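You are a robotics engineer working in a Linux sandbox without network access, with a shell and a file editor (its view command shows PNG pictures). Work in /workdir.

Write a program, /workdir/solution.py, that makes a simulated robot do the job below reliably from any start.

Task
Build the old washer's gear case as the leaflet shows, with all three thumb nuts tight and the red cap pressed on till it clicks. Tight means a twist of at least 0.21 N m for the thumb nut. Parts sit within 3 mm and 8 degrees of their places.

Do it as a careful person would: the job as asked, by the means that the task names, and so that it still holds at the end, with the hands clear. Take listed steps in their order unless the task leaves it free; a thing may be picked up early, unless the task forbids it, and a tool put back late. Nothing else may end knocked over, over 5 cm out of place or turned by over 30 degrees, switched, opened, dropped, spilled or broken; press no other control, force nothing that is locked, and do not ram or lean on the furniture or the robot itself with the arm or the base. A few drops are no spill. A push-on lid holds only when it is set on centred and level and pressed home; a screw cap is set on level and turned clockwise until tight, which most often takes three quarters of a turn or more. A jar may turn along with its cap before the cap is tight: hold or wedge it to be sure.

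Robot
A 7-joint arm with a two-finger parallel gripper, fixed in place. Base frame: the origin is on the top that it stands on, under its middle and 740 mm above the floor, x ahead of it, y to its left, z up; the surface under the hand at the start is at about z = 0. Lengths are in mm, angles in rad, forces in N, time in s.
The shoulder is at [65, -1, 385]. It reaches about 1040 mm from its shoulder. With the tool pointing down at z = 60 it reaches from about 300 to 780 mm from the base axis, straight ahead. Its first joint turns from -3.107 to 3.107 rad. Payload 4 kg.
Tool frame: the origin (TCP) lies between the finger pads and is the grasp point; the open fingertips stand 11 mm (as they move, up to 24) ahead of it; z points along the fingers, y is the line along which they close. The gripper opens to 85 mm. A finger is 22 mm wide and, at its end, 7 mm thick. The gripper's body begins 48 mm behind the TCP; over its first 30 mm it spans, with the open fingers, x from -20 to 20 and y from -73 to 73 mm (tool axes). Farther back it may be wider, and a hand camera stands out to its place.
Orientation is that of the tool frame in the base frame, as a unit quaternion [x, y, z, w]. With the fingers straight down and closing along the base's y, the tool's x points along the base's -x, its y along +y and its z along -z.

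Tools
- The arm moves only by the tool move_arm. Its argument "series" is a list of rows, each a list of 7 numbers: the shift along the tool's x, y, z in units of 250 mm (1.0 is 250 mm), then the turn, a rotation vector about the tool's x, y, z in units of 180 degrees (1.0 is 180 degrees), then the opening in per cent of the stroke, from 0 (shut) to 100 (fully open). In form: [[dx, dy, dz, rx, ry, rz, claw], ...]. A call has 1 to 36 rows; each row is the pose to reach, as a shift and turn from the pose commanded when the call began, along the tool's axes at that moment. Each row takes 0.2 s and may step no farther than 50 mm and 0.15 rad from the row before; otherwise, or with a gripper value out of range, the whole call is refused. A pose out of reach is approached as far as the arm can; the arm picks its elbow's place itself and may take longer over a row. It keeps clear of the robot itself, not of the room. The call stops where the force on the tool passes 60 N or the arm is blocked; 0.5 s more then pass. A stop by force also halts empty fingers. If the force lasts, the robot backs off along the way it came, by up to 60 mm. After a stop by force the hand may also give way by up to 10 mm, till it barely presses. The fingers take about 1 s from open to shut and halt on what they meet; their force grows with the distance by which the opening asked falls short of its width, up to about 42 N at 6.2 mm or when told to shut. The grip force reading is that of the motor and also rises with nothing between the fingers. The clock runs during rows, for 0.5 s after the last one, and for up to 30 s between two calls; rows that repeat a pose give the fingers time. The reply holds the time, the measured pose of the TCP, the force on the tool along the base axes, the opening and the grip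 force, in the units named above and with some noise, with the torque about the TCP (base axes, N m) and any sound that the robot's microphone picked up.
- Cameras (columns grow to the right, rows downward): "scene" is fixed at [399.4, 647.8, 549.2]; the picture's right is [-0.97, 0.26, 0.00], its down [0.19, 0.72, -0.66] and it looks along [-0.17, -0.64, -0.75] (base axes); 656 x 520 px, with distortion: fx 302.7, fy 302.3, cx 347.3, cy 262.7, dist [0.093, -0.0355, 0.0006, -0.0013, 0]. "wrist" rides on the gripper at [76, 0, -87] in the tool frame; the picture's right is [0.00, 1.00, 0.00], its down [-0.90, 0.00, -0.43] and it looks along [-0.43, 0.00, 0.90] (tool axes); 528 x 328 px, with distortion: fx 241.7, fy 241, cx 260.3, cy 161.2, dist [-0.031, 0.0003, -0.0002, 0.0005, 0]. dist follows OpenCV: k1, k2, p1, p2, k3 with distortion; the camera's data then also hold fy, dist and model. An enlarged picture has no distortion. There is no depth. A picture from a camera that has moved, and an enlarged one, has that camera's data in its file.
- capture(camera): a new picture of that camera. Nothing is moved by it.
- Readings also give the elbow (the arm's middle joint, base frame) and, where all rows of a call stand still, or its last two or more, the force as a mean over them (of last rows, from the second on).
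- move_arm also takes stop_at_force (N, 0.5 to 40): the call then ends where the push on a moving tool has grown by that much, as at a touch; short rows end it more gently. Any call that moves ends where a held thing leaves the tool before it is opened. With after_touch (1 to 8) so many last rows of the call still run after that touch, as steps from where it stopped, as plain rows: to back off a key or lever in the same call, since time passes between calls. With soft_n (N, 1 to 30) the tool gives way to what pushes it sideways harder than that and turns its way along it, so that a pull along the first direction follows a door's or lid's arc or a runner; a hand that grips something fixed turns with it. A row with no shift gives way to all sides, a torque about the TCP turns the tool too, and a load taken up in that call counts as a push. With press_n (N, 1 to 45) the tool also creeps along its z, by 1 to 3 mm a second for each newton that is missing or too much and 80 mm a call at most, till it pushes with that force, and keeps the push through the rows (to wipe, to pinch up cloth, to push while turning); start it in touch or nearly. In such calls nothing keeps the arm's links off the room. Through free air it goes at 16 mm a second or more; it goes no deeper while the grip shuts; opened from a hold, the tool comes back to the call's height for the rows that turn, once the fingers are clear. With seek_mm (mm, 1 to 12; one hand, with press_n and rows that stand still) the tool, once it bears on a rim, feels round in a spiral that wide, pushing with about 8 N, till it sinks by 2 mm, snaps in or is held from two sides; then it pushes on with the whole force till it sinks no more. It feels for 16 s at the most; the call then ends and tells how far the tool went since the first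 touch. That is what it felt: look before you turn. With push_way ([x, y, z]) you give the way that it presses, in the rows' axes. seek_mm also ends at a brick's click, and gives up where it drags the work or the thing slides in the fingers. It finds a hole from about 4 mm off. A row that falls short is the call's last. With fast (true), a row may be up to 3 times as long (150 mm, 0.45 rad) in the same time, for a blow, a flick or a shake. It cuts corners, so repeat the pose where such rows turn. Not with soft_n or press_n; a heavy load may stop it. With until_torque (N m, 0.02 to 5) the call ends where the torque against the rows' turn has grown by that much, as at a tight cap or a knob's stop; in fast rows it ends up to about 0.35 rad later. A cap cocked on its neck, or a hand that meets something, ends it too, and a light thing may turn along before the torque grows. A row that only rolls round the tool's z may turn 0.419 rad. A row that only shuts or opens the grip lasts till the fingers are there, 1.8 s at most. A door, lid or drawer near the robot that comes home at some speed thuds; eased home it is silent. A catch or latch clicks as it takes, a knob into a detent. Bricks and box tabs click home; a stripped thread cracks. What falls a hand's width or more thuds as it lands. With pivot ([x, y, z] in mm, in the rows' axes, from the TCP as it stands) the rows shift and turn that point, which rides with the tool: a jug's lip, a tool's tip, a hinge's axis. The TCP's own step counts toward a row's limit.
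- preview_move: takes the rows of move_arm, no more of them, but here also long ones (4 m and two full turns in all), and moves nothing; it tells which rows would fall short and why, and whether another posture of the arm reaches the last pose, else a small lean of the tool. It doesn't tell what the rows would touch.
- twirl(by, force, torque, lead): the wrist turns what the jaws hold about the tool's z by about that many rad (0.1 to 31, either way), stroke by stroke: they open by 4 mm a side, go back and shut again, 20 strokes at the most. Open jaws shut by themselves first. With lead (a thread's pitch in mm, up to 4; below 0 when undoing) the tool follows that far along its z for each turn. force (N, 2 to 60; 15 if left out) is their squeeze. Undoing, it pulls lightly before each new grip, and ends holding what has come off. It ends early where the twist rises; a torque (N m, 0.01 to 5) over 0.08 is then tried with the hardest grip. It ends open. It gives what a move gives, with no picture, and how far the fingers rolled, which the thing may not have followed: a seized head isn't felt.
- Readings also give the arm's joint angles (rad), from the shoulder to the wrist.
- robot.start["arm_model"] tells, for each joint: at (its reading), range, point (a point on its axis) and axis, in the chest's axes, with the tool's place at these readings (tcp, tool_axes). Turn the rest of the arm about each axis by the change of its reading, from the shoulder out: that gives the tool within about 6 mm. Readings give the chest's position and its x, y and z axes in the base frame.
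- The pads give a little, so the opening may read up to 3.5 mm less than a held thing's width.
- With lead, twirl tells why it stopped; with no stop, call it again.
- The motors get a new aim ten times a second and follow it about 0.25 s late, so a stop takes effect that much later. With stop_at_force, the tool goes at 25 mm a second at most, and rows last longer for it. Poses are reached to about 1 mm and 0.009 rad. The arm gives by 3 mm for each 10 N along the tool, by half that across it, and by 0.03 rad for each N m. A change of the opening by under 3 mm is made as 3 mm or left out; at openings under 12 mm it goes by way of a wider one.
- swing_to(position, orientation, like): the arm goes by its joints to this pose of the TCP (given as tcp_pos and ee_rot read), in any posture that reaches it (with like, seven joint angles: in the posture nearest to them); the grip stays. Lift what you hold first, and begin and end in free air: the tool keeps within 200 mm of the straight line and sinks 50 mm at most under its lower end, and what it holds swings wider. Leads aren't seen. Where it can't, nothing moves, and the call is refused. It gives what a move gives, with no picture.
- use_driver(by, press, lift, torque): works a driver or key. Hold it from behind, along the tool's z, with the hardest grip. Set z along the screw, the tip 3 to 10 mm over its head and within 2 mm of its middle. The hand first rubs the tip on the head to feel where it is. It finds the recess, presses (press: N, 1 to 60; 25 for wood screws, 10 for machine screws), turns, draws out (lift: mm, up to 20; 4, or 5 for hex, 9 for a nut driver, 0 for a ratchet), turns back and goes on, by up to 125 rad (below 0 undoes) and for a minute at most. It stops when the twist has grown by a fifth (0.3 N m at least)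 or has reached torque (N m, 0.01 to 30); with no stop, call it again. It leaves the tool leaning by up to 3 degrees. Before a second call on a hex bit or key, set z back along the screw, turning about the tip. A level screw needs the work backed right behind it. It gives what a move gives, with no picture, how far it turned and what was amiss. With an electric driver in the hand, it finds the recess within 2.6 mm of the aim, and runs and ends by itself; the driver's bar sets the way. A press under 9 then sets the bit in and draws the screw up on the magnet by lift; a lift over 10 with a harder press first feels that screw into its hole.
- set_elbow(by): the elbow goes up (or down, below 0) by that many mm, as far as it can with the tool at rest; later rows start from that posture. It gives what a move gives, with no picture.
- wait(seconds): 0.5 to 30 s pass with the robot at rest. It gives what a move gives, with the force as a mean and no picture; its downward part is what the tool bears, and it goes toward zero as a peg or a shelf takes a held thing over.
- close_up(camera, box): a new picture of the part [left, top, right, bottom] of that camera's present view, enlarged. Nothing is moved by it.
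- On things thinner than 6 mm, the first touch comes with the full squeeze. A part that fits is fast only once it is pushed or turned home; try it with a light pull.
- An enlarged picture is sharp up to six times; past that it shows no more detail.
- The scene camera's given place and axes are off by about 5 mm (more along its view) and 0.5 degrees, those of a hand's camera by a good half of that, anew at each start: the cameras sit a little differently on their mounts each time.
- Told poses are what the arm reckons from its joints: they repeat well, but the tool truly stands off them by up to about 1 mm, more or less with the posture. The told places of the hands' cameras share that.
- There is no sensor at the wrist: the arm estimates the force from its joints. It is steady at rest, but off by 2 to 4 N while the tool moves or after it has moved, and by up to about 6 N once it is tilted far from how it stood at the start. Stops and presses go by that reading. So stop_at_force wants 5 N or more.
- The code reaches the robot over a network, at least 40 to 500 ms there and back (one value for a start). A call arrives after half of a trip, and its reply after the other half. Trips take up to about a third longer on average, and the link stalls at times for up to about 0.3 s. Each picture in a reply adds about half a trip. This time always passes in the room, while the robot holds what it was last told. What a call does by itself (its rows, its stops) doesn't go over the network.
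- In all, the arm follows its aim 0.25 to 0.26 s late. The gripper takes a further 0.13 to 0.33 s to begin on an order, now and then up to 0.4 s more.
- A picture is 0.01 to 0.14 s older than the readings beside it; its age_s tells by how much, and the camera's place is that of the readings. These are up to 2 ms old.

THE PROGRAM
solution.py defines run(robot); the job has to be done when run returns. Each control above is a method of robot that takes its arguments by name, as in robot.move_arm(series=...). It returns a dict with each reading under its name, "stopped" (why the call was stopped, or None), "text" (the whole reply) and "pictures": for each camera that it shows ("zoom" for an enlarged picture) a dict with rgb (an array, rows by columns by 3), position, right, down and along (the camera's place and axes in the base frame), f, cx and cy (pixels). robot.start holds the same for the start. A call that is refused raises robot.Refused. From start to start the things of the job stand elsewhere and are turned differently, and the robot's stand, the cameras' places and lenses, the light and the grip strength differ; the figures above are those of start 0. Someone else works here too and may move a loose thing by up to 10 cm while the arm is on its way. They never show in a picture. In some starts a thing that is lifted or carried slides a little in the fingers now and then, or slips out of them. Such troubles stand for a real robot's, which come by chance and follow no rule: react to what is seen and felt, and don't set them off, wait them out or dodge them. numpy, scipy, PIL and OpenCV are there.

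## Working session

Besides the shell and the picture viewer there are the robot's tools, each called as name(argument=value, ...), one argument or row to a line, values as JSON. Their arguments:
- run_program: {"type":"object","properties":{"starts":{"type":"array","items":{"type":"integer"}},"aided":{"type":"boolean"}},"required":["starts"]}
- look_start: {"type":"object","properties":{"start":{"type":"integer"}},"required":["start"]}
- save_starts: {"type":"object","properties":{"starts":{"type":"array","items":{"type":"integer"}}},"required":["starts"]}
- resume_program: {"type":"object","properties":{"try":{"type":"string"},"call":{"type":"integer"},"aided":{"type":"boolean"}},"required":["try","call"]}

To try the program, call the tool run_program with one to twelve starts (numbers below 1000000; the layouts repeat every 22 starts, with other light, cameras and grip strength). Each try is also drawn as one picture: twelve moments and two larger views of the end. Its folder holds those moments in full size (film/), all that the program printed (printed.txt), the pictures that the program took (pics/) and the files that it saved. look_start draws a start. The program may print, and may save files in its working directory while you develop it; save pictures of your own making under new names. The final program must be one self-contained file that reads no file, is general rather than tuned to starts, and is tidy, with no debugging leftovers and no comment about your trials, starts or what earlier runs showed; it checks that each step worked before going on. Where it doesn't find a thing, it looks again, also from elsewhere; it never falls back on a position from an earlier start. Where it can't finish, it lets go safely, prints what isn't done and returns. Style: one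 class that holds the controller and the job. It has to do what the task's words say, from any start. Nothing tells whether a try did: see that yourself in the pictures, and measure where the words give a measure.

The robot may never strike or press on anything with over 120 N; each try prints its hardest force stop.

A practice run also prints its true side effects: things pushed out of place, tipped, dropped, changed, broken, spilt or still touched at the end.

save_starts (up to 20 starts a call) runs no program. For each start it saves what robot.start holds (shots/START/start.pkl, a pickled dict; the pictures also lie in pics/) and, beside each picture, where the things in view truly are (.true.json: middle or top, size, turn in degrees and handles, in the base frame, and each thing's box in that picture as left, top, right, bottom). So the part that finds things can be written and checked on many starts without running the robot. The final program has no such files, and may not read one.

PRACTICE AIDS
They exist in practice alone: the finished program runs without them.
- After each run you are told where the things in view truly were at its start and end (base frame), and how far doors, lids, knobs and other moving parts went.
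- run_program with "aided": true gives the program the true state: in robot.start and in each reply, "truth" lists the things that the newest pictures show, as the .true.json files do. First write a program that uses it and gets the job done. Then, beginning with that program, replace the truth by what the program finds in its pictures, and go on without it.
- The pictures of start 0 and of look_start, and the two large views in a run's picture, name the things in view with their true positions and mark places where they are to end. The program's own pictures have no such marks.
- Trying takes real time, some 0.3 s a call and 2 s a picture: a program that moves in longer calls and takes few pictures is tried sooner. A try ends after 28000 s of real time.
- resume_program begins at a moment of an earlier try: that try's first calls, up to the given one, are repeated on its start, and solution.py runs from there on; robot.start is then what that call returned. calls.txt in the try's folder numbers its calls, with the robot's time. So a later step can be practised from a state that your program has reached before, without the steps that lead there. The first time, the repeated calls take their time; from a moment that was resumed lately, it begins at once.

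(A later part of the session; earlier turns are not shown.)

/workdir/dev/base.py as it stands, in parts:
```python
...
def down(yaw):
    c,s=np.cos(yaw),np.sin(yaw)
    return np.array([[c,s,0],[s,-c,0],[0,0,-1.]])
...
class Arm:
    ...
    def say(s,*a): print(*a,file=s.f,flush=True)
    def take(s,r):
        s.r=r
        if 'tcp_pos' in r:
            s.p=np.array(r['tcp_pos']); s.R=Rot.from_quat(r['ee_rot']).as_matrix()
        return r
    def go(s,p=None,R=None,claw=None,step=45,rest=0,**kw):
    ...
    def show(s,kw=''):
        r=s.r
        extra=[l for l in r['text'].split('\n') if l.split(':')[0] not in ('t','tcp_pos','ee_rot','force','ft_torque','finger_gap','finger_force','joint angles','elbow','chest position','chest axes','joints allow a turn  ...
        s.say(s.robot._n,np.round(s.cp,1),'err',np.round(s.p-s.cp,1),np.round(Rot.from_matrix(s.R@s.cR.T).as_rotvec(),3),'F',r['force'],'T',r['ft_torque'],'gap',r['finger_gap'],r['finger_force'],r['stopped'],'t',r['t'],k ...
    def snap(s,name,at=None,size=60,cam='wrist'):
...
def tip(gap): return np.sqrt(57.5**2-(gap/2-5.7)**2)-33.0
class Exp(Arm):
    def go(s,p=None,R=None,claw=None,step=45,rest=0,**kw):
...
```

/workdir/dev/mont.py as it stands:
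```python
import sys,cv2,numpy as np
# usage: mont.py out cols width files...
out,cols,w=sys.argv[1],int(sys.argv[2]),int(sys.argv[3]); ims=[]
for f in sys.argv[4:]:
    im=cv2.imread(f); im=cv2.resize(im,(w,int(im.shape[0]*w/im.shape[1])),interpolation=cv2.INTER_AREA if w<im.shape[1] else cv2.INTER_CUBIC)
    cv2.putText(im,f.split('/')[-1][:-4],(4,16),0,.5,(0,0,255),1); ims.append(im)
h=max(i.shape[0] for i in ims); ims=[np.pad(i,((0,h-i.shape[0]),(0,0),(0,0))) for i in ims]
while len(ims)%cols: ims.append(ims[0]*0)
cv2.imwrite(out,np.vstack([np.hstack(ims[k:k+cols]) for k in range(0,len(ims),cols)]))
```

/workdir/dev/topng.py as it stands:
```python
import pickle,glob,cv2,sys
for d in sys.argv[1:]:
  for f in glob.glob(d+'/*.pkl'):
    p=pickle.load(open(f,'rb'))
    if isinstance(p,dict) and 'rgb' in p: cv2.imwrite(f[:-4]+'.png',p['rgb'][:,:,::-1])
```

View /tmp/a.png

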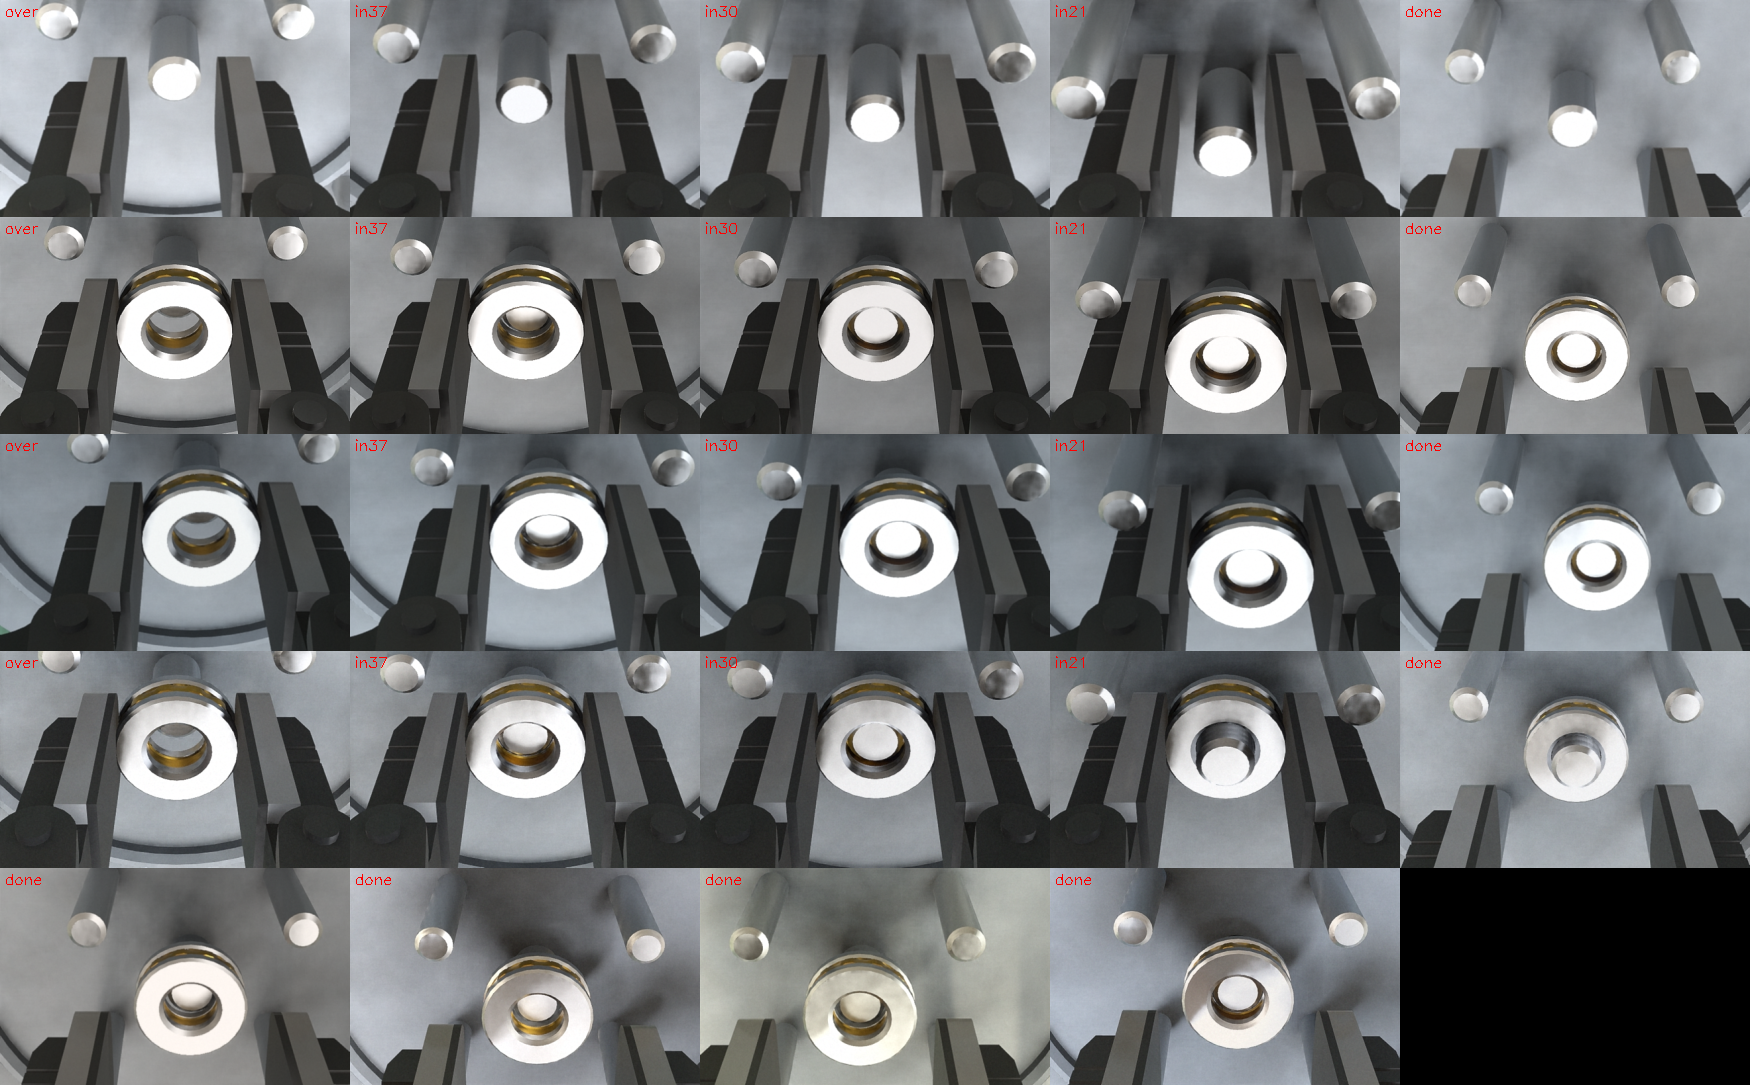

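```bash
cd /workdir; f(){ grep -v snap $1 | sed -E 's/T \[[^]]*\] //' | awk -v a=$2 -v b=$3 '$1+0>=a && $1+0<=b' | cut -c1-260; }; f runs/007_start0/log.txt 6 14; echo; f runs/006_start1/log.txt 79 86; echo; f runs/006_start3/log.txt 61 68; echo; grep -A8 "pick planet1" runs/006_start0/log.txt | cut -c1-200; cd runs; python3 ../dev/mont.py /tmp/a.png 4 400 006_start1/bush3_{pre,held}.png 006_start3/bush2_{pre,held}.png 006_start0/planet1_{pre,held}.png 007_start0/bearing1_held.png 007_start0/film/11*.png 006_start0/{sun_held,sun_over,sun_done,bearing2_done}.png
```

```text
7 [478. 472.  41.] err [-0.2  0.1 -1.2] [-0.    -0.003  0.003] F [-0.7, 0.4, 0.7] gap 38.4 0.1 None t 9.1 {'stop_at_force': 10} 
8 [478. 472.  41.] err [-0.1  0.2 -0.8] [-0.    -0.003  0.003] F [-0.3, 0.3, 1.2] gap 26.0 40.3 None t 11.2  ['mean force: [-0.39, 0.36, 1.05]']
9 [478. 472. 130.] err [-0.8 -0.1 -0.4] [-0.    -0.003  0.003] F [-1.3, 0.2, 0.0] gap 26.0 40.6 None t 12.6  
11 [350.1 345.1 120. ] err [ 0.7  0.6 -0.1] [ 0.003 -0.003  0.003] F [0.5, -1.0, 0.0] gap 18.8 0.0 stopped in row 6: the held thing left the tool; the commanded pose is now the measured one t 15.0  ['stopped in row 6: the held thing left the tool; the commande
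12 [350.1 345.1  71.2] err [-0.1  0.1  0.1] [ 0.001 -0.002  0.003] F [-1.9, 0.3, 3.0] gap 18.8 0.0 None t 16.4  

80 [650.  415.   50.5] err [ 0.3  1.  -0.8] [-0.004  0.001  0.007] F [-0.6, 1.3, 0.8] gap 26.0 0.1 None t 106.5 {'stop_at_force': 10} 
81 [650.  415.   50.5] err [ 0.3  1.  -0.8] [-0.003  0.    -0.001] F [-0.7, 1.4, 0.6] gap 14.0 21.4 None t 107.9  ['mean force: [-0.63, 1.39, 0.6]']
82 [650. 415. 160.] err [-0.4  0.4 -0.8] [-0.003  0.    -0.001] F [1.1, 0.2, -0.8] gap 6.4 0.0 stopped in row 3: the held thing left the tool; the commanded pose is now the measured one t 109.2  ['stopped in row 3: the held thing left the tool; the commanded p
84 [350.  314.5 150. ] err [-0.2  0.1  1. ] [-0.    -0.003 -0.001] F [0.9, 0.7, -0.8] gap 6.4 0.1 None t 111.9  
85 [350.  314.5 102.7] err [-0.4  0.  -1. ] [-0.004  0.001 -0.001] F [-0.4, 0.9, -0.6] gap 6.4 0.1 None t 113.0  

62 [595.  415.   50.5] err [-0.2  0.8 -0.2] [-0.004 -0.001  0.   ] F [-0.6, 0.6, 3.5] gap 26.0 0.1 None t 85.8 {'stop_at_force': 10} 
63 [595.  415.   50.5] err [0.  0.9 0.3] [-0.004 -0.001  0.   ] F [-0.6, 0.5, 3.4] gap 14.0 39.8 None t 87.8  ['mean force: [-0.61, 0.58, 3.44]']
64 [595. 415. 160.] err [-0.3 -0.3  0.4] [0.001 0.001 0.   ] F [-1.7, 1.0, 0.8] gap 0.0 1.3 stopped in row 3: the held thing left the tool; the commanded pose is now the measured one t 89.2  ['stopped in row 3: the held thing left the tool; the commanded pose 
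66 [318.5 345.9 150. ] err [0.  0.1 0.5] [0. 0. 0.] F [-1.6, -1.7, 1.8] gap 7.3 0.1 None t 91.8  
67 [318.5 345.9 103.8] err [ 0.   0.2 -0. ] [-0.001  0.001  0.   ] F [-1.8, 0.7, 2.0] gap 7.3 0.0 None t 93.1  

== pick planet1
113 [382.6 344.8 150. ] err [ 0.4 -0.2 -1.2] [0.002 0.    0.001] F [-0.8, -0.5, 0.1] T [0.05, -0.52, 0.04] gap 25.6 0.1 None t 172.9  
114 [153. 465. 150.] err [0.8 0.2 0. ] [ 0.003 -0.     0.001] F [0.7, -1.3, 1.2] T [0.02, -0.08, -0.01] gap 37.6 0.1 None t 175.7  
115 [153. 465.  70.] err [0.1 0.6 0. ] [-0.    -0.003  0.001] F [-0.3, -0.3, 0.7] T [0.11, -0.29, 0.11] gap 37.6 0.1 None t 177.8  
snap planet1_pre 116
117 [153.  465.   49.8] err [ 0.3  0.1 -0.4] [0.    0.    0.001] F [-0.7, 0.0, 1.8] T [-0.09, -0.46, 0.16] gap 37.6 0.0 None t 180.0 {'stop_at_force': 10} 
118 [153.  465.   49.8] err [ 0.3  0.1 -0.2] [ 0.003 -0.    -0.003] F [-0.6, -1.4, 2.2] T [0.24, -0.43, 0.21] gap 14.8 0.0 None t 181.6  ['mean force: [-0.63, -1.23, 2.06]']
held [-0.1  0.  15.6]
119 [153. 465. 160.] err [0.1 0.4 0.1] [ 0.003 -0.    -0.006] F [0.9, -0.8, 0.9] T [-0.01, -0.11, -0.07] gap 14.8 0.1 None t 183.2  
```

View /tmp/a.png

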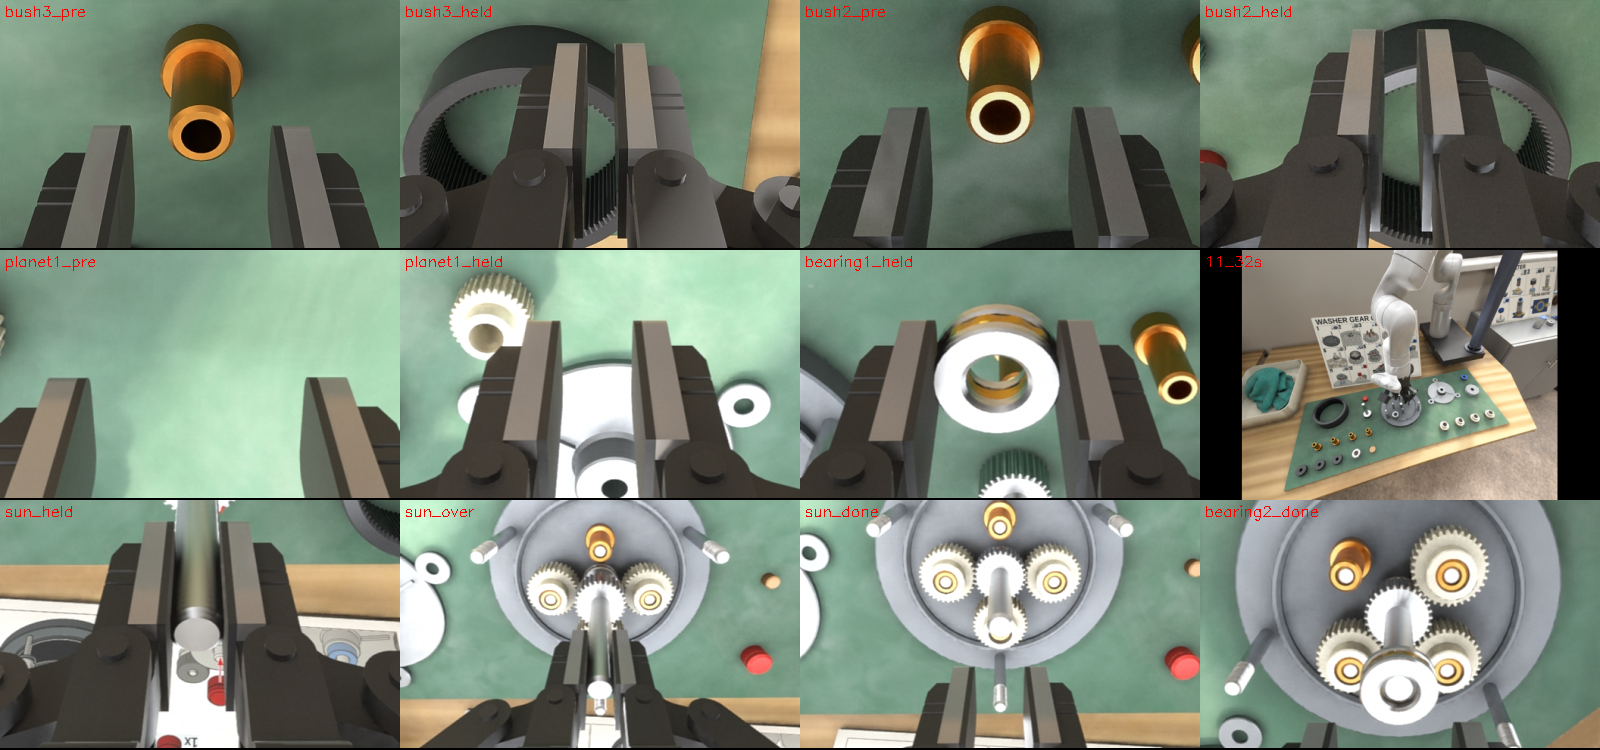

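```bash
cd /workdir; cat > solution.py <<'E'
import sys,os
sys.path.insert(0,'/workdir/dev')
from base import *
B=np.array([350,345.]); P=np.pi
def trace(a,at,zs,h,xy=B,stop=99):
    for z in zs:
        dz=float(a.cp[2]-at(z)[2]); n=int(np.ceil(abs(dz)/3))
        r=a.robot.move_arm(series=[[0,0,dz*k/n/250,0,0,0,a.claw] for k in range(1,n+1)]); a.take(r); a.cp[2]=at(z)[2]
        q=a.p+a.R@a.held
        a.say('z',z,'is',round(q[2]-h,1),'xy',(q[:2]-xy).round(1),'F',r['force'],r['ft_torque'],r['finger_gap'],r['finger_force'],r['stopped'],r.get('sound',''),[l for l in r['text'].split('\n')[11:] if 'chest' not in l and 'allow' not in l])
        if r['force'][2]>stop or r['stopped']: break
def carry(a,name,xy,entry,h,yaw,high):
    a.say('== put',name); R=down(yaw); at=lambda z:np.array([*xy,z+h])-R@a.held
    a.go([*a.cp[:2],max(high,a.cp[2])])
    a.go([*at(0)[:2],high],R); a.go(at(entry+3),R,rest=1); a.snap(name+'_over',[*xy,entry+h],60 if name not in('ring','cover') else 170)
    return at
def pick(a,name,*A,**K):
    for k in range(2):
        a.pick(name,*A,**K)
        if a.r['finger_force']>5: return
    raise SystemExit
def push(a,name,top,gap,zs,width,stop=30):
    a.say('== push',name)
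    a.go(claw=(width+4)/.85)
    a.go([*B,top+3+tip(gap)]); a.snap(name+'_rel',[*B,top],60); a.go(claw=gap/.85)
    a.held=np.array([0,0,tip(gap)]); trace(a,lambda z:np.array([*B,z+tip(gap)]),zs,0,stop=stop)
    a.snap(name+'_pushed',a.p+a.R@a.held,60); a.snap(name+'_spushed',a.p,150,'scene')
def run(robot):
    st=int(os.getcwd().split('start')[-1])
    a=Exp(robot); a.scene=robot.start['pictures']['scene']
    a.go([420,420,260],down(P/2))
    if st in (1,3,6):
        pick(a,'bearing1',(478,472),25,26,8,high=110)
        at=carry(a,'bearing1',B,43,10,P/4,110); trace(a,at,(39,35),10)
        push(a,'bearing1',51,15,(45,38,31,26,22,18),26)
        a.go([*B,120]); a.snap('bearing1_done',[*B,32],60)
        pick(a,'sun',(485,340),93,12,28,high=160)
        at=carry(a,'sun',B,43,85,P/2,160); trace(a,at,(41,38,35,32,29,26),85,stop=15)
        a.go(claw=20/.85); a.go([*B,165]); a.snap('sun_done',[*B,80],110)
    if st in (1,):
        pick(a,'bearing2',(528,472),25,26,8,high=160)
        at=carry(a,'bearing2',B,117,10,P/4,160); trace(a,at,(113,109),10)
        push(a,'bearing2',125,15,(118,110,90,70,58,52,48,44),26)
        a.go([*B,165]); a.snap('bearing2_done',[*B,70],110)
    yaw=3*P/4; R=down(yaw); u=np.array([np.cos(-3*P/4),np.sin(-3*P/4)])
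    depth={1:10,2:16,3:7,4:10,6:13}[st]
    a.say('== pick ring'); g=np.array([615,298])+53.25*u
    a.go([*a.cp[:2],165]); a.go([*g,165],R,claw=24/.85); a.go([*g,80]); a.go([*g,46-depth+tip(10)],step=5,stop_at_force=10); a.go(claw=0)
    a.held=a.R.T@(np.array([615,298,46])-a.p); a.say('held',a.held.round(1)); a.snap('ring_grip',[615,298,46],170)
    a.go([*g,185]); a.snap('ring_held',a.p+a.R@a.held,170); a.snap('ring_sheld',a.p+a.R@a.held,170,'scene')
    at=carry(a,'ring',B,48,38,yaw,185); trace(a,at,(40,32,28,26,24,22,20),38,stop=10)
    a.snap('ring_in',[*B,60],170); a.snap('ring_sin',[*B,80],190,'scene')
    a.go(claw=15/.85); a.go([*a.cp[:2],170]); a.go([*B,170],down(P/2)); a.snap('ring_done',[*B,60],170)
    if st==1: return
    pick(a,'cover',(160,315),29,38,11,high=175)
    at=carry(a,'cover',B,117 if st in(3,6) else 82,21,P/2,175); trace(a,at,(112,100,85,81,78,70,62,58) if st in(3,6) else (81,78,70,62,58),21,stop=12)
    a.go(claw=46/.85); a.go([*B,170]); a.snap('cover_done',[*B,70],170)
    if st in (2,4):
        S=B+71*np.array([np.cos(P/6),np.sin(P/6)])
        pick(a,'nut',(585,472),24,28,13,high=130)
        at=carry(a,'nut',S,82,16,P/2,130); trace(a,at,(81,79,77,75,72,69,66,63),16,S,stop=7)
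        a.go(claw=0); a.snap('nut_on',[*S,90],60)
        for k in range(4):
            a.take(robot.twirl(by=12 if st==2 else 31,torque=.25,lead=1.25)); a.show('twirl'); a.say(a.r['joint angles']); a.snap(f'nut_tw{k}',[*S,85],60)
            if 'twist' in a.r['text'] or 'tight' in a.r['text']: break
    else:
        pick(a,'seal',(25,270),25,30,8,high=160)
        at=carry(a,'seal',B,117,10,P/2,160); trace(a,at,(113,109,105),10,stop=8)
        push(a,'seal',125,15,(118,110,100,91,85,81,77),30)
        a.go([*B,165]); a.snap('seal_done',[*B,95],80)
        pick(a,'pulley',(28,345),24,56,14,high=160)
        at=carry(a,'pulley',B,117,16,P/2,160); trace(a,at,(113,109,100,92,89),16,stop=8)
        a.go(claw=66/.85); a.go([*B,170]); a.snap('pulley_done',[*B,107],80)
        pick(a,'cap',(490,270),22,20,10,high=160)
        at=carry(a,'cap',B,117,14,P/2,160); trace(a,at,(115,112,109,106),14,stop=8)
        push(a,'cap',131,0,(128,124,120,116,112,108,104,100),20,stop=45)
        a.go([*B,175]); a.snap('cap_done',[*B,115],60); a.snap('cap_sdone',[*B,90],150,'scene')
E
```

```text
(no output)
```

run_program(
  starts=[1,2,3,4,6],
)

```text
start 1: the program ran to its end; ended at 95 s after 96 calls; force stops 0; side effects: none; picture: runs/008_start1/film.png
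truly, at the start (base frame, mm): thrust bearing middle [478.0, 472.0, 20.0], turned -180.0 degrees; thrust bearing middle [528.0, 472.0, 20.0], turned -180.0 degrees; flanged bush middle [485.0, 415.0, 26.0], turned -180.0 degrees; planet gear middle [215.0, 465.0, 21.0], turned -180.0 degrees; flanged bush middle [540.0, 415.0, 26.0], turned -180.0 degrees; planet gear middle [153.0, 465.0, 21.0], turned -180.0 degrees; flanged bush middle [595.0, 415.0, 26.0], turned -180.0 degrees; planet gear middle [91.0, 465.0, 21.0], turned -180.0 degrees; flanged bush middle [650.0, 415.0, 26.0], turned -180.0 degrees; planet gear middle [29.0, 465.0, 21.0], turned -180.0 degrees; sun gear shaft middle [485.0, 340.0, 51.0], turned -180.0 degrees; ring gear middle [615.0, 298.0, 27.0], turned -180.0 degrees; gear case cover middle [160.0, 303.0, 19.0], turned 180.0 degrees; shaft seal middle [25.0, 270.0, 20.0], turned -180.0 degrees; belt pulley middle [28.0, 345.0, 16.0], turned -180.0 degrees; thumb nut middle [585.0, 472.0, 16.0], turned -180.0 degrees
truly, at the end (base frame, mm): thrust bearing middle [461.0, 455.0, 13.0], turned -164.0 degrees; thrust bearing middle [349.0, 344.0, 52.0], turned 135.0 degrees; flanged bush middle [485.0, 415.0, 26.0], turned 180.0 degrees; planet gear middle [215.0, 465.0, 21.0], turned 180.0 degrees; flanged bush middle [540.0, 415.0, 26.0], turned 180.0 degrees; planet gear middle [153.0, 465.0, 21.0], turned 180.0 degrees; flanged bush middle [595.0, 415.0, 26.0], turned 180.0 degrees; planet gear middle [91.0, 465.0, 21.0], turned 180.0 degrees; flanged bush middle [650.0, 415.0, 26.0], turned 180.0 degrees; planet gear middle [29.0, 465.0, 21.0], turned 180.0 degrees; sun gear shaft middle [349.0, 344.0, 65.0], turned 179.0 degrees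; ring gear middle [375.0, 342.0, 45.0], turned -174.0 degrees; gear case cover middle [160.0, 303.0, 19.0], turned 180.0 degrees; shaft seal middle [25.0, 270.0, 20.0], turned 180.0 degrees; belt pulley middle [28.0, 345.0, 16.0], turned 180.0 degrees; thumb nut middle [585.0, 472.0, 16.0], turned 180.0 degrees

start 2: the program ran to its end; ended at 323 s after 76 calls; force stops 0; side effects: none; picture: runs/008_start2/film.png
truly, at the start (base frame, mm): thrust bearing middle [478.0, 472.0, 20.0], turned -180.0 degrees; thrust bearing middle [528.0, 472.0, 20.0], turned -180.0 degrees; flanged bush middle [485.0, 415.0, 26.0], turned -180.0 degrees; planet gear middle [215.0, 465.0, 21.0], turned -180.0 degrees; flanged bush middle [540.0, 415.0, 26.0], turned -180.0 degrees; planet gear middle [153.0, 465.0, 21.0], turned -180.0 degrees; flanged bush middle [595.0, 415.0, 26.0], turned -180.0 degrees; planet gear middle [91.0, 465.0, 21.0], turned -180.0 degrees; flanged bush middle [650.0, 415.0, 26.0], turned -180.0 degrees; planet gear middle [29.0, 465.0, 21.0], turned -180.0 degrees; sun gear shaft middle [485.0, 340.0, 51.0], turned -180.0 degrees; ring gear middle [615.0, 298.0, 27.0], turned -180.0 degrees; gear case cover middle [160.0, 303.0, 19.0], turned 180.0 degrees; shaft seal middle [25.0, 270.0, 20.0], turned -180.0 degrees; belt pulley middle [28.0, 345.0, 16.0], turned -180.0 degrees; thumb nut middle [585.0, 472.0, 16.0], turned -180.0 degrees
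truly, at the end (base frame, mm): thrust bearing middle [478.0, 472.0, 20.0], turned 180.0 degrees; thrust bearing middle [528.0, 472.0, 20.0], turned 180.0 degrees; flanged bush middle [485.0, 415.0, 26.0], turned 180.0 degrees; planet gear middle [215.0, 465.0, 21.0], turned 180.0 degrees; flanged bush middle [540.0, 415.0, 26.0], turned 180.0 degrees; planet gear middle [153.0, 465.0, 21.0], turned 180.0 degrees; flanged bush middle [595.0, 415.0, 26.0], turned 180.0 degrees; planet gear middle [91.0, 465.0, 21.0], turned 180.0 degrees; flanged bush middle [650.0, 415.0, 26.0], turned 180.0 degrees; planet gear middle [29.0, 465.0, 21.0], turned 180.0 degrees; sun gear shaft middle [485.0, 340.0, 51.0], turned 180.0 degrees; ring gear middle [350.0, 345.0, 41.0], turned -179.0 degrees; gear case cover middle [351.0, 335.0, 76.0], turned 180.0 degrees; shaft seal middle [25.0, 270.0, 20.0], turned 180.0 degrees; belt pulley middle [28.0, 345.0, 16.0], turned 180.0 degrees; thumb nut middle [412.0, 381.0, 72.0], turned 51.0 degrees

start 3: the program ran to its end; ended at 209 s after 179 calls; force stops 0; side effects: none; picture: runs/008_start3/film.png
truly, at the start (base frame, mm): thrust bearing middle [478.0, 472.0, 20.0], turned -180.0 degrees; thrust bearing middle [528.0, 472.0, 20.0], turned -180.0 degrees; flanged bush middle [485.0, 415.0, 26.0], turned -180.0 degrees; planet gear middle [215.0, 465.0, 21.0], turned -180.0 degrees; flanged bush middle [540.0, 415.0, 26.0], turned -180.0 degrees; planet gear middle [153.0, 465.0, 21.0], turned -180.0 degrees; flanged bush middle [595.0, 415.0, 26.0], turned -180.0 degrees; planet gear middle [91.0, 465.0, 21.0], turned -180.0 degrees; flanged bush middle [650.0, 415.0, 26.0], turned -180.0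 degrees; planet gear middle [29.0, 465.0, 21.0], turned -180.0 degrees; sun gear shaft middle [485.0, 340.0, 51.0], turned -180.0 degrees; ring gear middle [615.0, 298.0, 27.0], turned -180.0 degrees; gear case cover middle [160.0, 303.0, 19.0], turned 180.0 degrees; shaft seal middle [25.0, 270.0, 20.0], turned -180.0 degrees; belt pulley middle [28.0, 345.0, 16.0], turned -180.0 degrees; thumb nut middle [585.0, 472.0, 16.0], turned -180.0 degrees
truly, at the end (base frame, mm): thrust bearing middle [528.0, 472.0, 20.0], turned -180.0 degrees; flanged bush middle [485.0, 415.0, 26.0], turned 180.0 degrees; planet gear middle [215.0, 465.0, 21.0], turned -180.0 degrees; flanged bush middle [540.0, 415.0, 26.0], turned 180.0 degrees; planet gear middle [153.0, 465.0, 21.0], turned -180.0 degrees; flanged bush middle [595.0, 415.0, 26.0], turned 180.0 degrees; planet gear middle [91.0, 465.0, 21.0], turned -180.0 degrees; flanged bush middle [650.0, 415.0, 26.0], turned 180.0 degrees; planet gear middle [29.0, 465.0, 21.0], turned -180.0 degrees; sun gear shaft middle [350.0, 346.0, 75.0], turned 179.0 degrees; ring gear middle [350.0, 346.0, 41.0], turned -180.0 degrees; gear case cover middle [350.0, 334.0, 71.0], turned -180.0 degrees; belt pulley middle [350.0, 346.0, 99.0], turned -174.0 degrees; thumb nut middle [585.0, 472.0, 16.0], turned 180.0 degrees; thumb nut middle [635.0, 472.0, 16.0], turned 180.0 degrees; thumb nut middle [685.0, 472.0, 16.0], turned 180.0 degrees

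start 4: the program ran to its end; ended at 287 s after 75 calls; force stops 0; side effects: none; picture: runs/008_start4/film.png
truly, at the start (base frame, mm): thrust bearing middle [478.0, 472.0, 20.0], turned -180.0 degrees; thrust bearing middle [528.0, 472.0, 20.0], turned -180.0 degrees; flanged bush middle [485.0, 415.0, 26.0], turned -180.0 degrees; planet gear middle [215.0, 465.0, 21.0], turned -180.0 degrees; flanged bush middle [540.0, 415.0, 26.0], turned -180.0 degrees; planet gear middle [153.0, 465.0, 21.0], turned -180.0 degrees; flanged bush middle [595.0, 415.0, 26.0], turned -180.0 degrees; planet gear middle [91.0, 465.0, 21.0], turned -180.0 degrees; flanged bush middle [650.0, 415.0, 26.0], turned -180.0 degrees; planet gear middle [29.0, 465.0, 21.0], turned -180.0 degrees; sun gear shaft middle [485.0, 340.0, 51.0], turned -180.0 degrees; ring gear middle [615.0, 298.0, 27.0], turned -180.0 degrees; gear case cover middle [160.0, 303.0, 19.0], turned 180.0 degrees; shaft seal middle [25.0, 270.0, 20.0], turned -180.0 degrees; belt pulley middle [28.0, 345.0, 16.0], turned -180.0 degrees; thumb nut middle [585.0, 472.0, 16.0], turned -180.0 degrees
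truly, at the end (base frame, mm): thrust bearing middle [478.0, 472.0, 20.0], turned 180.0 degrees; thrust bearing middle [528.0, 472.0, 20.0], turned 180.0 degrees; flanged bush middle [485.0, 415.0, 26.0], turned 180.0 degrees; planet gear middle [215.0, 465.0, 21.0], turned 180.0 degrees; flanged bush middle [540.0, 415.0, 26.0], turned 180.0 degrees; planet gear middle [153.0, 465.0, 21.0], turned 180.0 degrees; flanged bush middle [595.0, 415.0, 26.0], turned 180.0 degrees; planet gear middle [91.0, 465.0, 21.0], turned 180.0 degrees; flanged bush middle [650.0, 415.0, 26.0], turned 180.0 degrees; planet gear middle [29.0, 465.0, 21.0], turned 180.0 degrees; sun gear shaft middle [485.0, 340.0, 51.0], turned 180.0 degrees; ring gear middle [350.0, 344.0, 41.0], turned -180.0 degrees; gear case cover middle [349.0, 334.0, 71.0], turned 180.0 degrees; shaft seal middle [25.0, 270.0, 20.0], turned 180.0 degrees; belt pulley middle [28.0, 345.0, 16.0], turned 180.0 degrees; thumb nut middle [412.0, 380.0, 73.0], turned -168.0 degrees

start 6: the program ran to its end; ended at 217 s after 177 calls; force stops 0; side effects: gear cap on the floor; picture: runs/008_start6/film.png
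truly, at the start (base frame, mm): thrust bearing middle [478.0, 472.0, 20.0], turned -180.0 degrees; thrust bearing middle [528.0, 472.0, 20.0], turned -180.0 degrees; flanged bush middle [485.0, 415.0, 26.0], turned -180.0 degrees; planet gear middle [215.0, 465.0, 21.0], turned -180.0 degrees; flanged bush middle [540.0, 415.0, 26.0], turned -180.0 degrees; planet gear middle [153.0, 465.0, 21.0], turned -180.0 degrees; flanged bush middle [595.0, 415.0, 26.0], turned -180.0 degrees; planet gear middle [91.0, 465.0, 21.0], turned -180.0 degrees; flanged bush middle [650.0, 415.0, 26.0], turned -180.0 degrees; planet gear middle [29.0, 465.0, 21.0], turned -180.0 degrees; sun gear shaft middle [485.0, 340.0, 51.0], turned -180.0 degrees; ring gear middle [615.0, 298.0, 27.0], turned -180.0 degrees; gear case cover middle [160.0, 303.0, 19.0], turned 180.0 degrees; shaft seal middle [25.0, 270.0, 20.0], turned -180.0 degrees; belt pulley middle [28.0, 345.0, 16.0], turned -180.0 degrees; thumb nut middle [585.0, 472.0, 16.0], turned -180.0 degrees
truly, at the end (base frame, mm): thrust bearing middle [528.0, 472.0, 20.0], turned -180.0 degrees; flanged bush middle [485.0, 415.0, 26.0], turned -180.0 degrees; planet gear middle [215.0, 465.0, 21.0], turned -180.0 degrees; flanged bush middle [540.0, 415.0, 26.0], turned -180.0 degrees; planet gear middle [153.0, 465.0, 21.0], turned -180.0 degrees; flanged bush middle [595.0, 415.0, 26.0], turned -180.0 degrees; planet gear middle [91.0, 465.0, 21.0], turned -180.0 degrees; flanged bush middle [650.0, 415.0, 26.0], turned 180.0 degrees; planet gear middle [29.0, 465.0, 21.0], turned -180.0 degrees; sun gear shaft middle [325.0, 302.0, 34.0], turned 154.0 degrees; ring gear middle [348.0, 342.0, 50.0], turned -180.0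 degrees; gear case cover middle [351.0, 335.0, 81.0], turned 180.0 degrees; shaft seal middle [352.0, 349.0, 94.0], turned 180.0 degrees; belt pulley middle [376.0, 440.0, 36.0], turned 168.0 degrees; thumb nut middle [585.0, 472.0, 16.0], turned 180.0 degrees; thumb nut middle [635.0, 472.0, 16.0], turned 180.0 degrees
```

```bash
cd /workdir; python3 dev/topng.py runs/008_start*; for s in 1 3; do echo "## $s"; grep -E '^z|^==|^held|left the|twirl' runs/008_start$s/log.txt | sed 's/ None  \[\]//' | cut -c1-220; done
```

```text
## 1
== pick bearing1
held [-0.6  0.  16.5]
== put bearing1
12 [350.4 345.4 110. ] err [72.3 70.7  5.4] [ 0.006 -0.01   0.437] F [0.8, 0.8, -0.8] T [-0.16, 0.32, 0.17] gap 19.2 0.0 stopped in row 3: the held thing left the tool; the commanded pose is now the measured one t 13.2  
z 39 is 48.5 xy [1.9 2. ] F [-0.4, -1.2, 20.0] [0.04, 0.46, 0.01] 20.0 0.5
z 35 is 48.1 xy [1.2 2.8] F [-2.6, -2.3, 28.5] [0.11, 0.7, -0.04] 20.4 1.3
== push bearing1
z 45 is 50.4 xy [-1.6  0.4] F [-1.2, -5.1, 18.7] [0.42, 0.51, 0.11] 15.6 0.3
z 38 is 50.2 xy [-2.5  1.4] F [-4.6, -7.0, 33.2] [0.49, 0.77, 0.11] 16.4 1.7
== pick sun
held [ 0.1  0.  -6. ]
== put sun
z 41 is 39.9 xy [-0.7 -0. ] F [1.3, 0.0, -1.4] [-0.04, 0.38, 0.09] 12.0 21.9
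z 38 is 36.8 xy [-0.6 -0.1] F [0.5, -0.4, -0.9] [0.02, 0.13, 0.1] 12.0 21.7
z 35 is 34.4 xy [-0.2  0.1] F [0.9, -0.9, -1.9] [0.13, 0.23, 0.17] 12.0 22.1
z 32 is 31.4 xy [-0.3  0.2] F [0.7, 0.3, -2.1] [-0.13, 0.29, 0.13] 12.0 22.0
z 29 is 28.3 xy [-0.6  0.2] F [0.3, 1.3, -1.8] [-0.25, 0.18, 0.15] 12.0 22.1
z 26 is 25.2 xy [-0.3  0.1] F [0.1, -0.3, -1.5] [0.08, 0.2, 0.16] 12.0 22.2
== pick bearing2
held [ 0.1  0.  15.3]
== put bearing2
z 113 is 113.0 xy [-0.2  0.1] F [1.4, 0.4, -1.2] [0.01, 0.35, 0.27] 26.0 25.1
z 109 is 108.5 xy [-0.2  0.5] F [1.9, 0.3, -1.0] [-0.13, 0.33, 0.08] 26.0 24.8
== push bearing2
z 118 is 117.6 xy [0. 0.] F [1.2, 1.5, 0.5] [-0.25, 0.32, 0.28] 14.8 0.1
z 110 is 112.8 xy [0.5 0.4] F [0.7, -0.4, 4.7] [-0.11, 0.14, 0.16] 15.2 0.2
z 90 is 102.3 xy [2.4 1.8] F [-0.9, -2.1, 26.0] [-0.35, 0.36, 0.14] 15.2 0.8
z 70 is 82.5 xy [1.7 0.9] F [-0.9, -5.9, 27.1] [-0.17, 0.4, 0.24] 15.6 1.2
z 58 is 70.0 xy [ 1.2 -0.5] F [-1.8, -6.9, 27.7] [-0.27, 0.48, 0.08] 15.6 2.2
z 52 is 64.0 xy [ 1.2 -0.4] F [-2.1, -6.8, 27.8] [-0.28, 0.24, 0.17] 15.6 1.7
z 48 is 60.0 xy [ 1.1 -0.3] F [-3.0, -7.1, 28.6] [-0.17, 0.31, 0.25] 15.6 1.8
z 44 is 56.2 xy [ 1.1 -0.2] F [-2.5, -6.5, 27.1] [-0.09, 0.14, 0.16] 15.6 1.9
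== pick ring
held [ 0.1 53.2 14.1]
== put ring
z 40 is 56.3 xy [ 3.8 -0.1] F [-0.2, -10.7, 37.5] [0.06, 0.1, 0.11] 12.3 31.5
## 3
== pick bearing1
held [-0.2  0.  15.9]
== put bearing1
z 39 is 40.4 xy [-0.3  0.3] F [-2.1, -0.4, 4.8] [-0.11, -0.29, 0.05] 26.0 38.1
z 35 is 38.8 xy [0.2 0.3] F [-3.0, -1.5, 8.6] [0.01, -0.16, -0.08] 26.0 38.3
== push bearing1
z 45 is 48.3 xy [-0.2  0.4] F [-3.6, -1.7, 9.8] [0.01, -0.34, -0.1] 14.8 0.1
z 38 is 44.2 xy [-0.1  0.3] F [-4.5, -1.6, 16.7] [-0.29, -0.44, 0.06] 14.8 0.0
z 31 is 37.1 xy [-0.1  0.5] F [-5.5, -1.8, 15.3] [-0.28, -0.3, -0.02] 14.8 0.4
z 26 is 32.4 xy [0.  0.4] F [-5.2, -2.7, 15.3] [-0.03, -0.41, 0.1] 14.8 0.6
z 22 is 31.5 xy [-0.1  0.5] F [-5.9, -4.8, 22.3] [-0.1, -0.42, 0.09] 14.8 0.2
z 18 is 31.5 xy [-0.1  0.5] F [-7.2, -5.4, 30.5] [-0.13, -0.38, 0.08] 14.8 0.9
== pick sun
held [-0.2  0.  -4.3]
== put sun
z 41 is 40.5 xy [0.1 0.1] F [-1.1, -0.7, -2.3] [0.18, -0.37, 0.01] 12.0 40.2
z 38 is 37.5 xy [0.2 0.1] F [-1.3, 0.4, -1.9] [-0.04, -0.39, 0.03] 12.0 40.1
z 35 is 34.9 xy [0.2 0.2] F [-1.5, 1.7, -1.7] [-0.26, -0.28, -0.08] 12.0 40.0
z 32 is 32.1 xy [0.3 0.4] F [-0.6, 1.6, 0.7] [-0.27, -0.2, 0.04] 12.0 39.6
z 29 is 32.0 xy [0.4 0.5] F [-1.5, 0.8, 6.9] [-0.3, -0.15, 0.02] 12.0 39.0
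z 26 is 31.9 xy [0.4 0.5] F [-2.4, 0.2, 13.1] [-0.27, -0.15, 0.03] 12.0 39.3
== pick ring
held [-0.4 53.  17.3]
== put ring
z 40 is 39.6 xy [0.  0.2] F [-1.4, 0.0, 1.2] [0.1, -0.23, 0.01] 10.4 39.7
z 32 is 30.9 xy [0.  0.8] F [-0.6, 1.1, 0.4] [-0.17, -0.24, 0.14] 10.4 39.4
z 28 is 27.3 xy [-0.1  0.5] F [-1.0, 1.1, 0.2] [-0.27, -0.3, -0.04] 10.4 39.9
z 26 is 25.7 xy [-0.2  0.2] F [-1.8, 1.0, 0.6] [-0.11, -0.39, 0.07] 10.4 39.6
z 24 is 23.5 xy [0.3 0.3] F [-0.4, 0.9, 0.8] [-0.21, -0.1, -0.06] 10.4 39.6
z 22 is 22.3 xy [0.3 0.1] F [-0.8, 0.8, 1.2] [-0.26, -0.39, -0.07] 10.4 39.8
z 20 is 22.3 xy [0.4 0.2] F [-0.7, -0.2, 6.0] [-0.3, -0.42, -0.17] 10.4 39.5
== pick cover
held [ 0.3  0.  11.2]
== put cover
z 112 is 111.8 xy [0.4 0.4] F [-0.8, 1.1, -0.5] [-0.22, -0.29, 0.06] 38.1 38.8
z 100 is 99.3 xy [0.5 0.4] F [-1.7, -0.6, 0.1] [0.03, -0.35, 0.12] 38.1 39.1
z 85 is 84.9 xy [0.8 0.5] F [-0.3, 1.3, 0.5] [-0.26, -0.27, 0.05] 38.1 39.3
z 81 is 80.9 xy [0.3 0.9] F [-0.9, 0.6, -0.2] [-0.02, -0.36, -0.11] 38.1 38.8
z 78 is 78.0 xy [0.5 0.9] F [-1.5, 1.2, -0.1] [-0.09, -0.36, -0.08] 38.1 38.8
z 70 is 69.9 xy [0.1 0.6] F [-0.2, 0.7, 0.1] [-0.09, -0.03, -0.04] 38.1 38.8
z 62 is 62.6 xy [-0.1  1. ] F [-0.1, 1.6, 0.0] [-0.22, -0.15, -0.01] 38.1 38.9
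z 58 is 59.9 xy [0.1 1.3] F [-1.4, 1.2, 4.2] [-0.29, -0.23, -0.03] 38.1 38.7
== pick seal
held [ 0.5  0.  16.2]
== put seal
z 113 is 114.4 xy [0.4 0.1] F [-2.2, 0.3, 6.4] [-0.1, -0.62, -0.03] 30.0 38.5
z 109 is 111.8 xy [0.7 0.3] F [-2.8, 1.0, 9.5] [-0.14, -0.54, -0.05] 30.0 39.0
== push seal
z 118 is 121.1 xy [0.9 0.7] F [-2.6, -0.1, 8.4] [-0.12, -0.49, -0.17] 14.8 0.3
z 110 is 114.9 xy [0.7 0.8] F [-2.8, -1.3, 12.1] [-0.08, -0.31, -0.06] 14.8 0.0
z 100 is 104.5 xy [0.7 0.6] F [-2.9, -2.0, 12.2] [0.23, -0.35, -0.1] 14.8 0.5
z 91 is 95.6 xy [0.9 0.5] F [-1.5, -2.1, 12.3] [0.13, -0.04, -0.22] 14.8 0.1
z 85 is 90.5 xy [0.6 0.7] F [-2.8, -1.9, 14.0] [-0.02, -0.2, -0.04] 14.8 0.2
z 81 is 90.5 xy [0.8 0.7] F [-4.3, -3.8, 22.4] [-0.05, -0.1, -0.03] 15.1 1.2
z 77 is 90.3 xy [1.  0.8] F [-4.5, -6.5, 30.7] [-0.08, -0.17, 0.17] 15.1 1.6
== pick pulley
held [-0.2  0.   6.3]
== put pulley
z 113 is 112.5 xy [0.3 0.5] F [-1.2, 0.1, -0.4] [-0.08, -0.3, 0.04] 55.7 37.2
z 109 is 109.1 xy [0.4 0.7] F [-1.6, -1.0, -1.0] [0.2, -0.37, -0.11] 55.7 36.7
z 100 is 100.0 xy [-0.5  0.9] F [-0.5, -1.1, 1.2] [0.2, -0.34, 0.05] 55.7 37.4
z 92 is 91.9 xy [0.2 0.5] F [-0.5, -1.0, 0.1] [0.13, -0.31, 0.04] 55.7 37.8
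z 89 is 91.4 xy [0.2 1. ] F [-1.2, -2.2, 4.9] [0.15, -0.11, -0.03] 55.7 37.3
== pick cap
held [ 0.   0.  14.1]
== put cap
z 115 is 117.0 xy [ 0.5 -0.1] F [-2.9, 0.1, 5.9] [-0.15, -0.44, -0.11] 22.1 39.6
z 112 is 117.2 xy [0.9 0.6] F [-3.8, -1.0, 12.2] [-0.16, -0.39, -0.1] 22.1 39.4
== push cap
z 128 is 127.4 xy [-0.2  0.3] F [-1.3, -0.5, 0.5] [-0.07, -0.32, 0.03] 0.0 32.0
z 124 is 123.8 xy [-0.2 -0.1] F [-1.3, -0.5, 0.7] [0.01, -0.31, 0.08] 0.0 32.2
z 120 is 119.8 xy [0.2 0.1] F [-1.9, -0.8, 0.7] [0.02, -0.46, -0.08] 0.0 31.9
z 116 is 116.8 xy [0.1 0.1] F [-1.9, -1.5, 3.1] [0.2, -0.33, -0.03] 0.0 29.8
z 112 is 116.7 xy [0.4 0.4] F [-3.3, -3.1, 11.6] [0.16, -0.28, -0.07] 0.0 29.7
z 108 is 116.6 xy [0.5 0.4] F [-4.5, -4.1, 19.6] [0.11, -0.25, -0.03] 0.0 28.9
z 104 is 116.3 xy [0.8 0.7] F [-5.7, -6.0, 28.0] [0.07, -0.19, -0.03] 0.0 30.3
z 100 is 116.2 xy [1. 1.] F [-6.1, -8.3, 36.2] [0.01, -0.18, 0.0] 0.0 30.1
```

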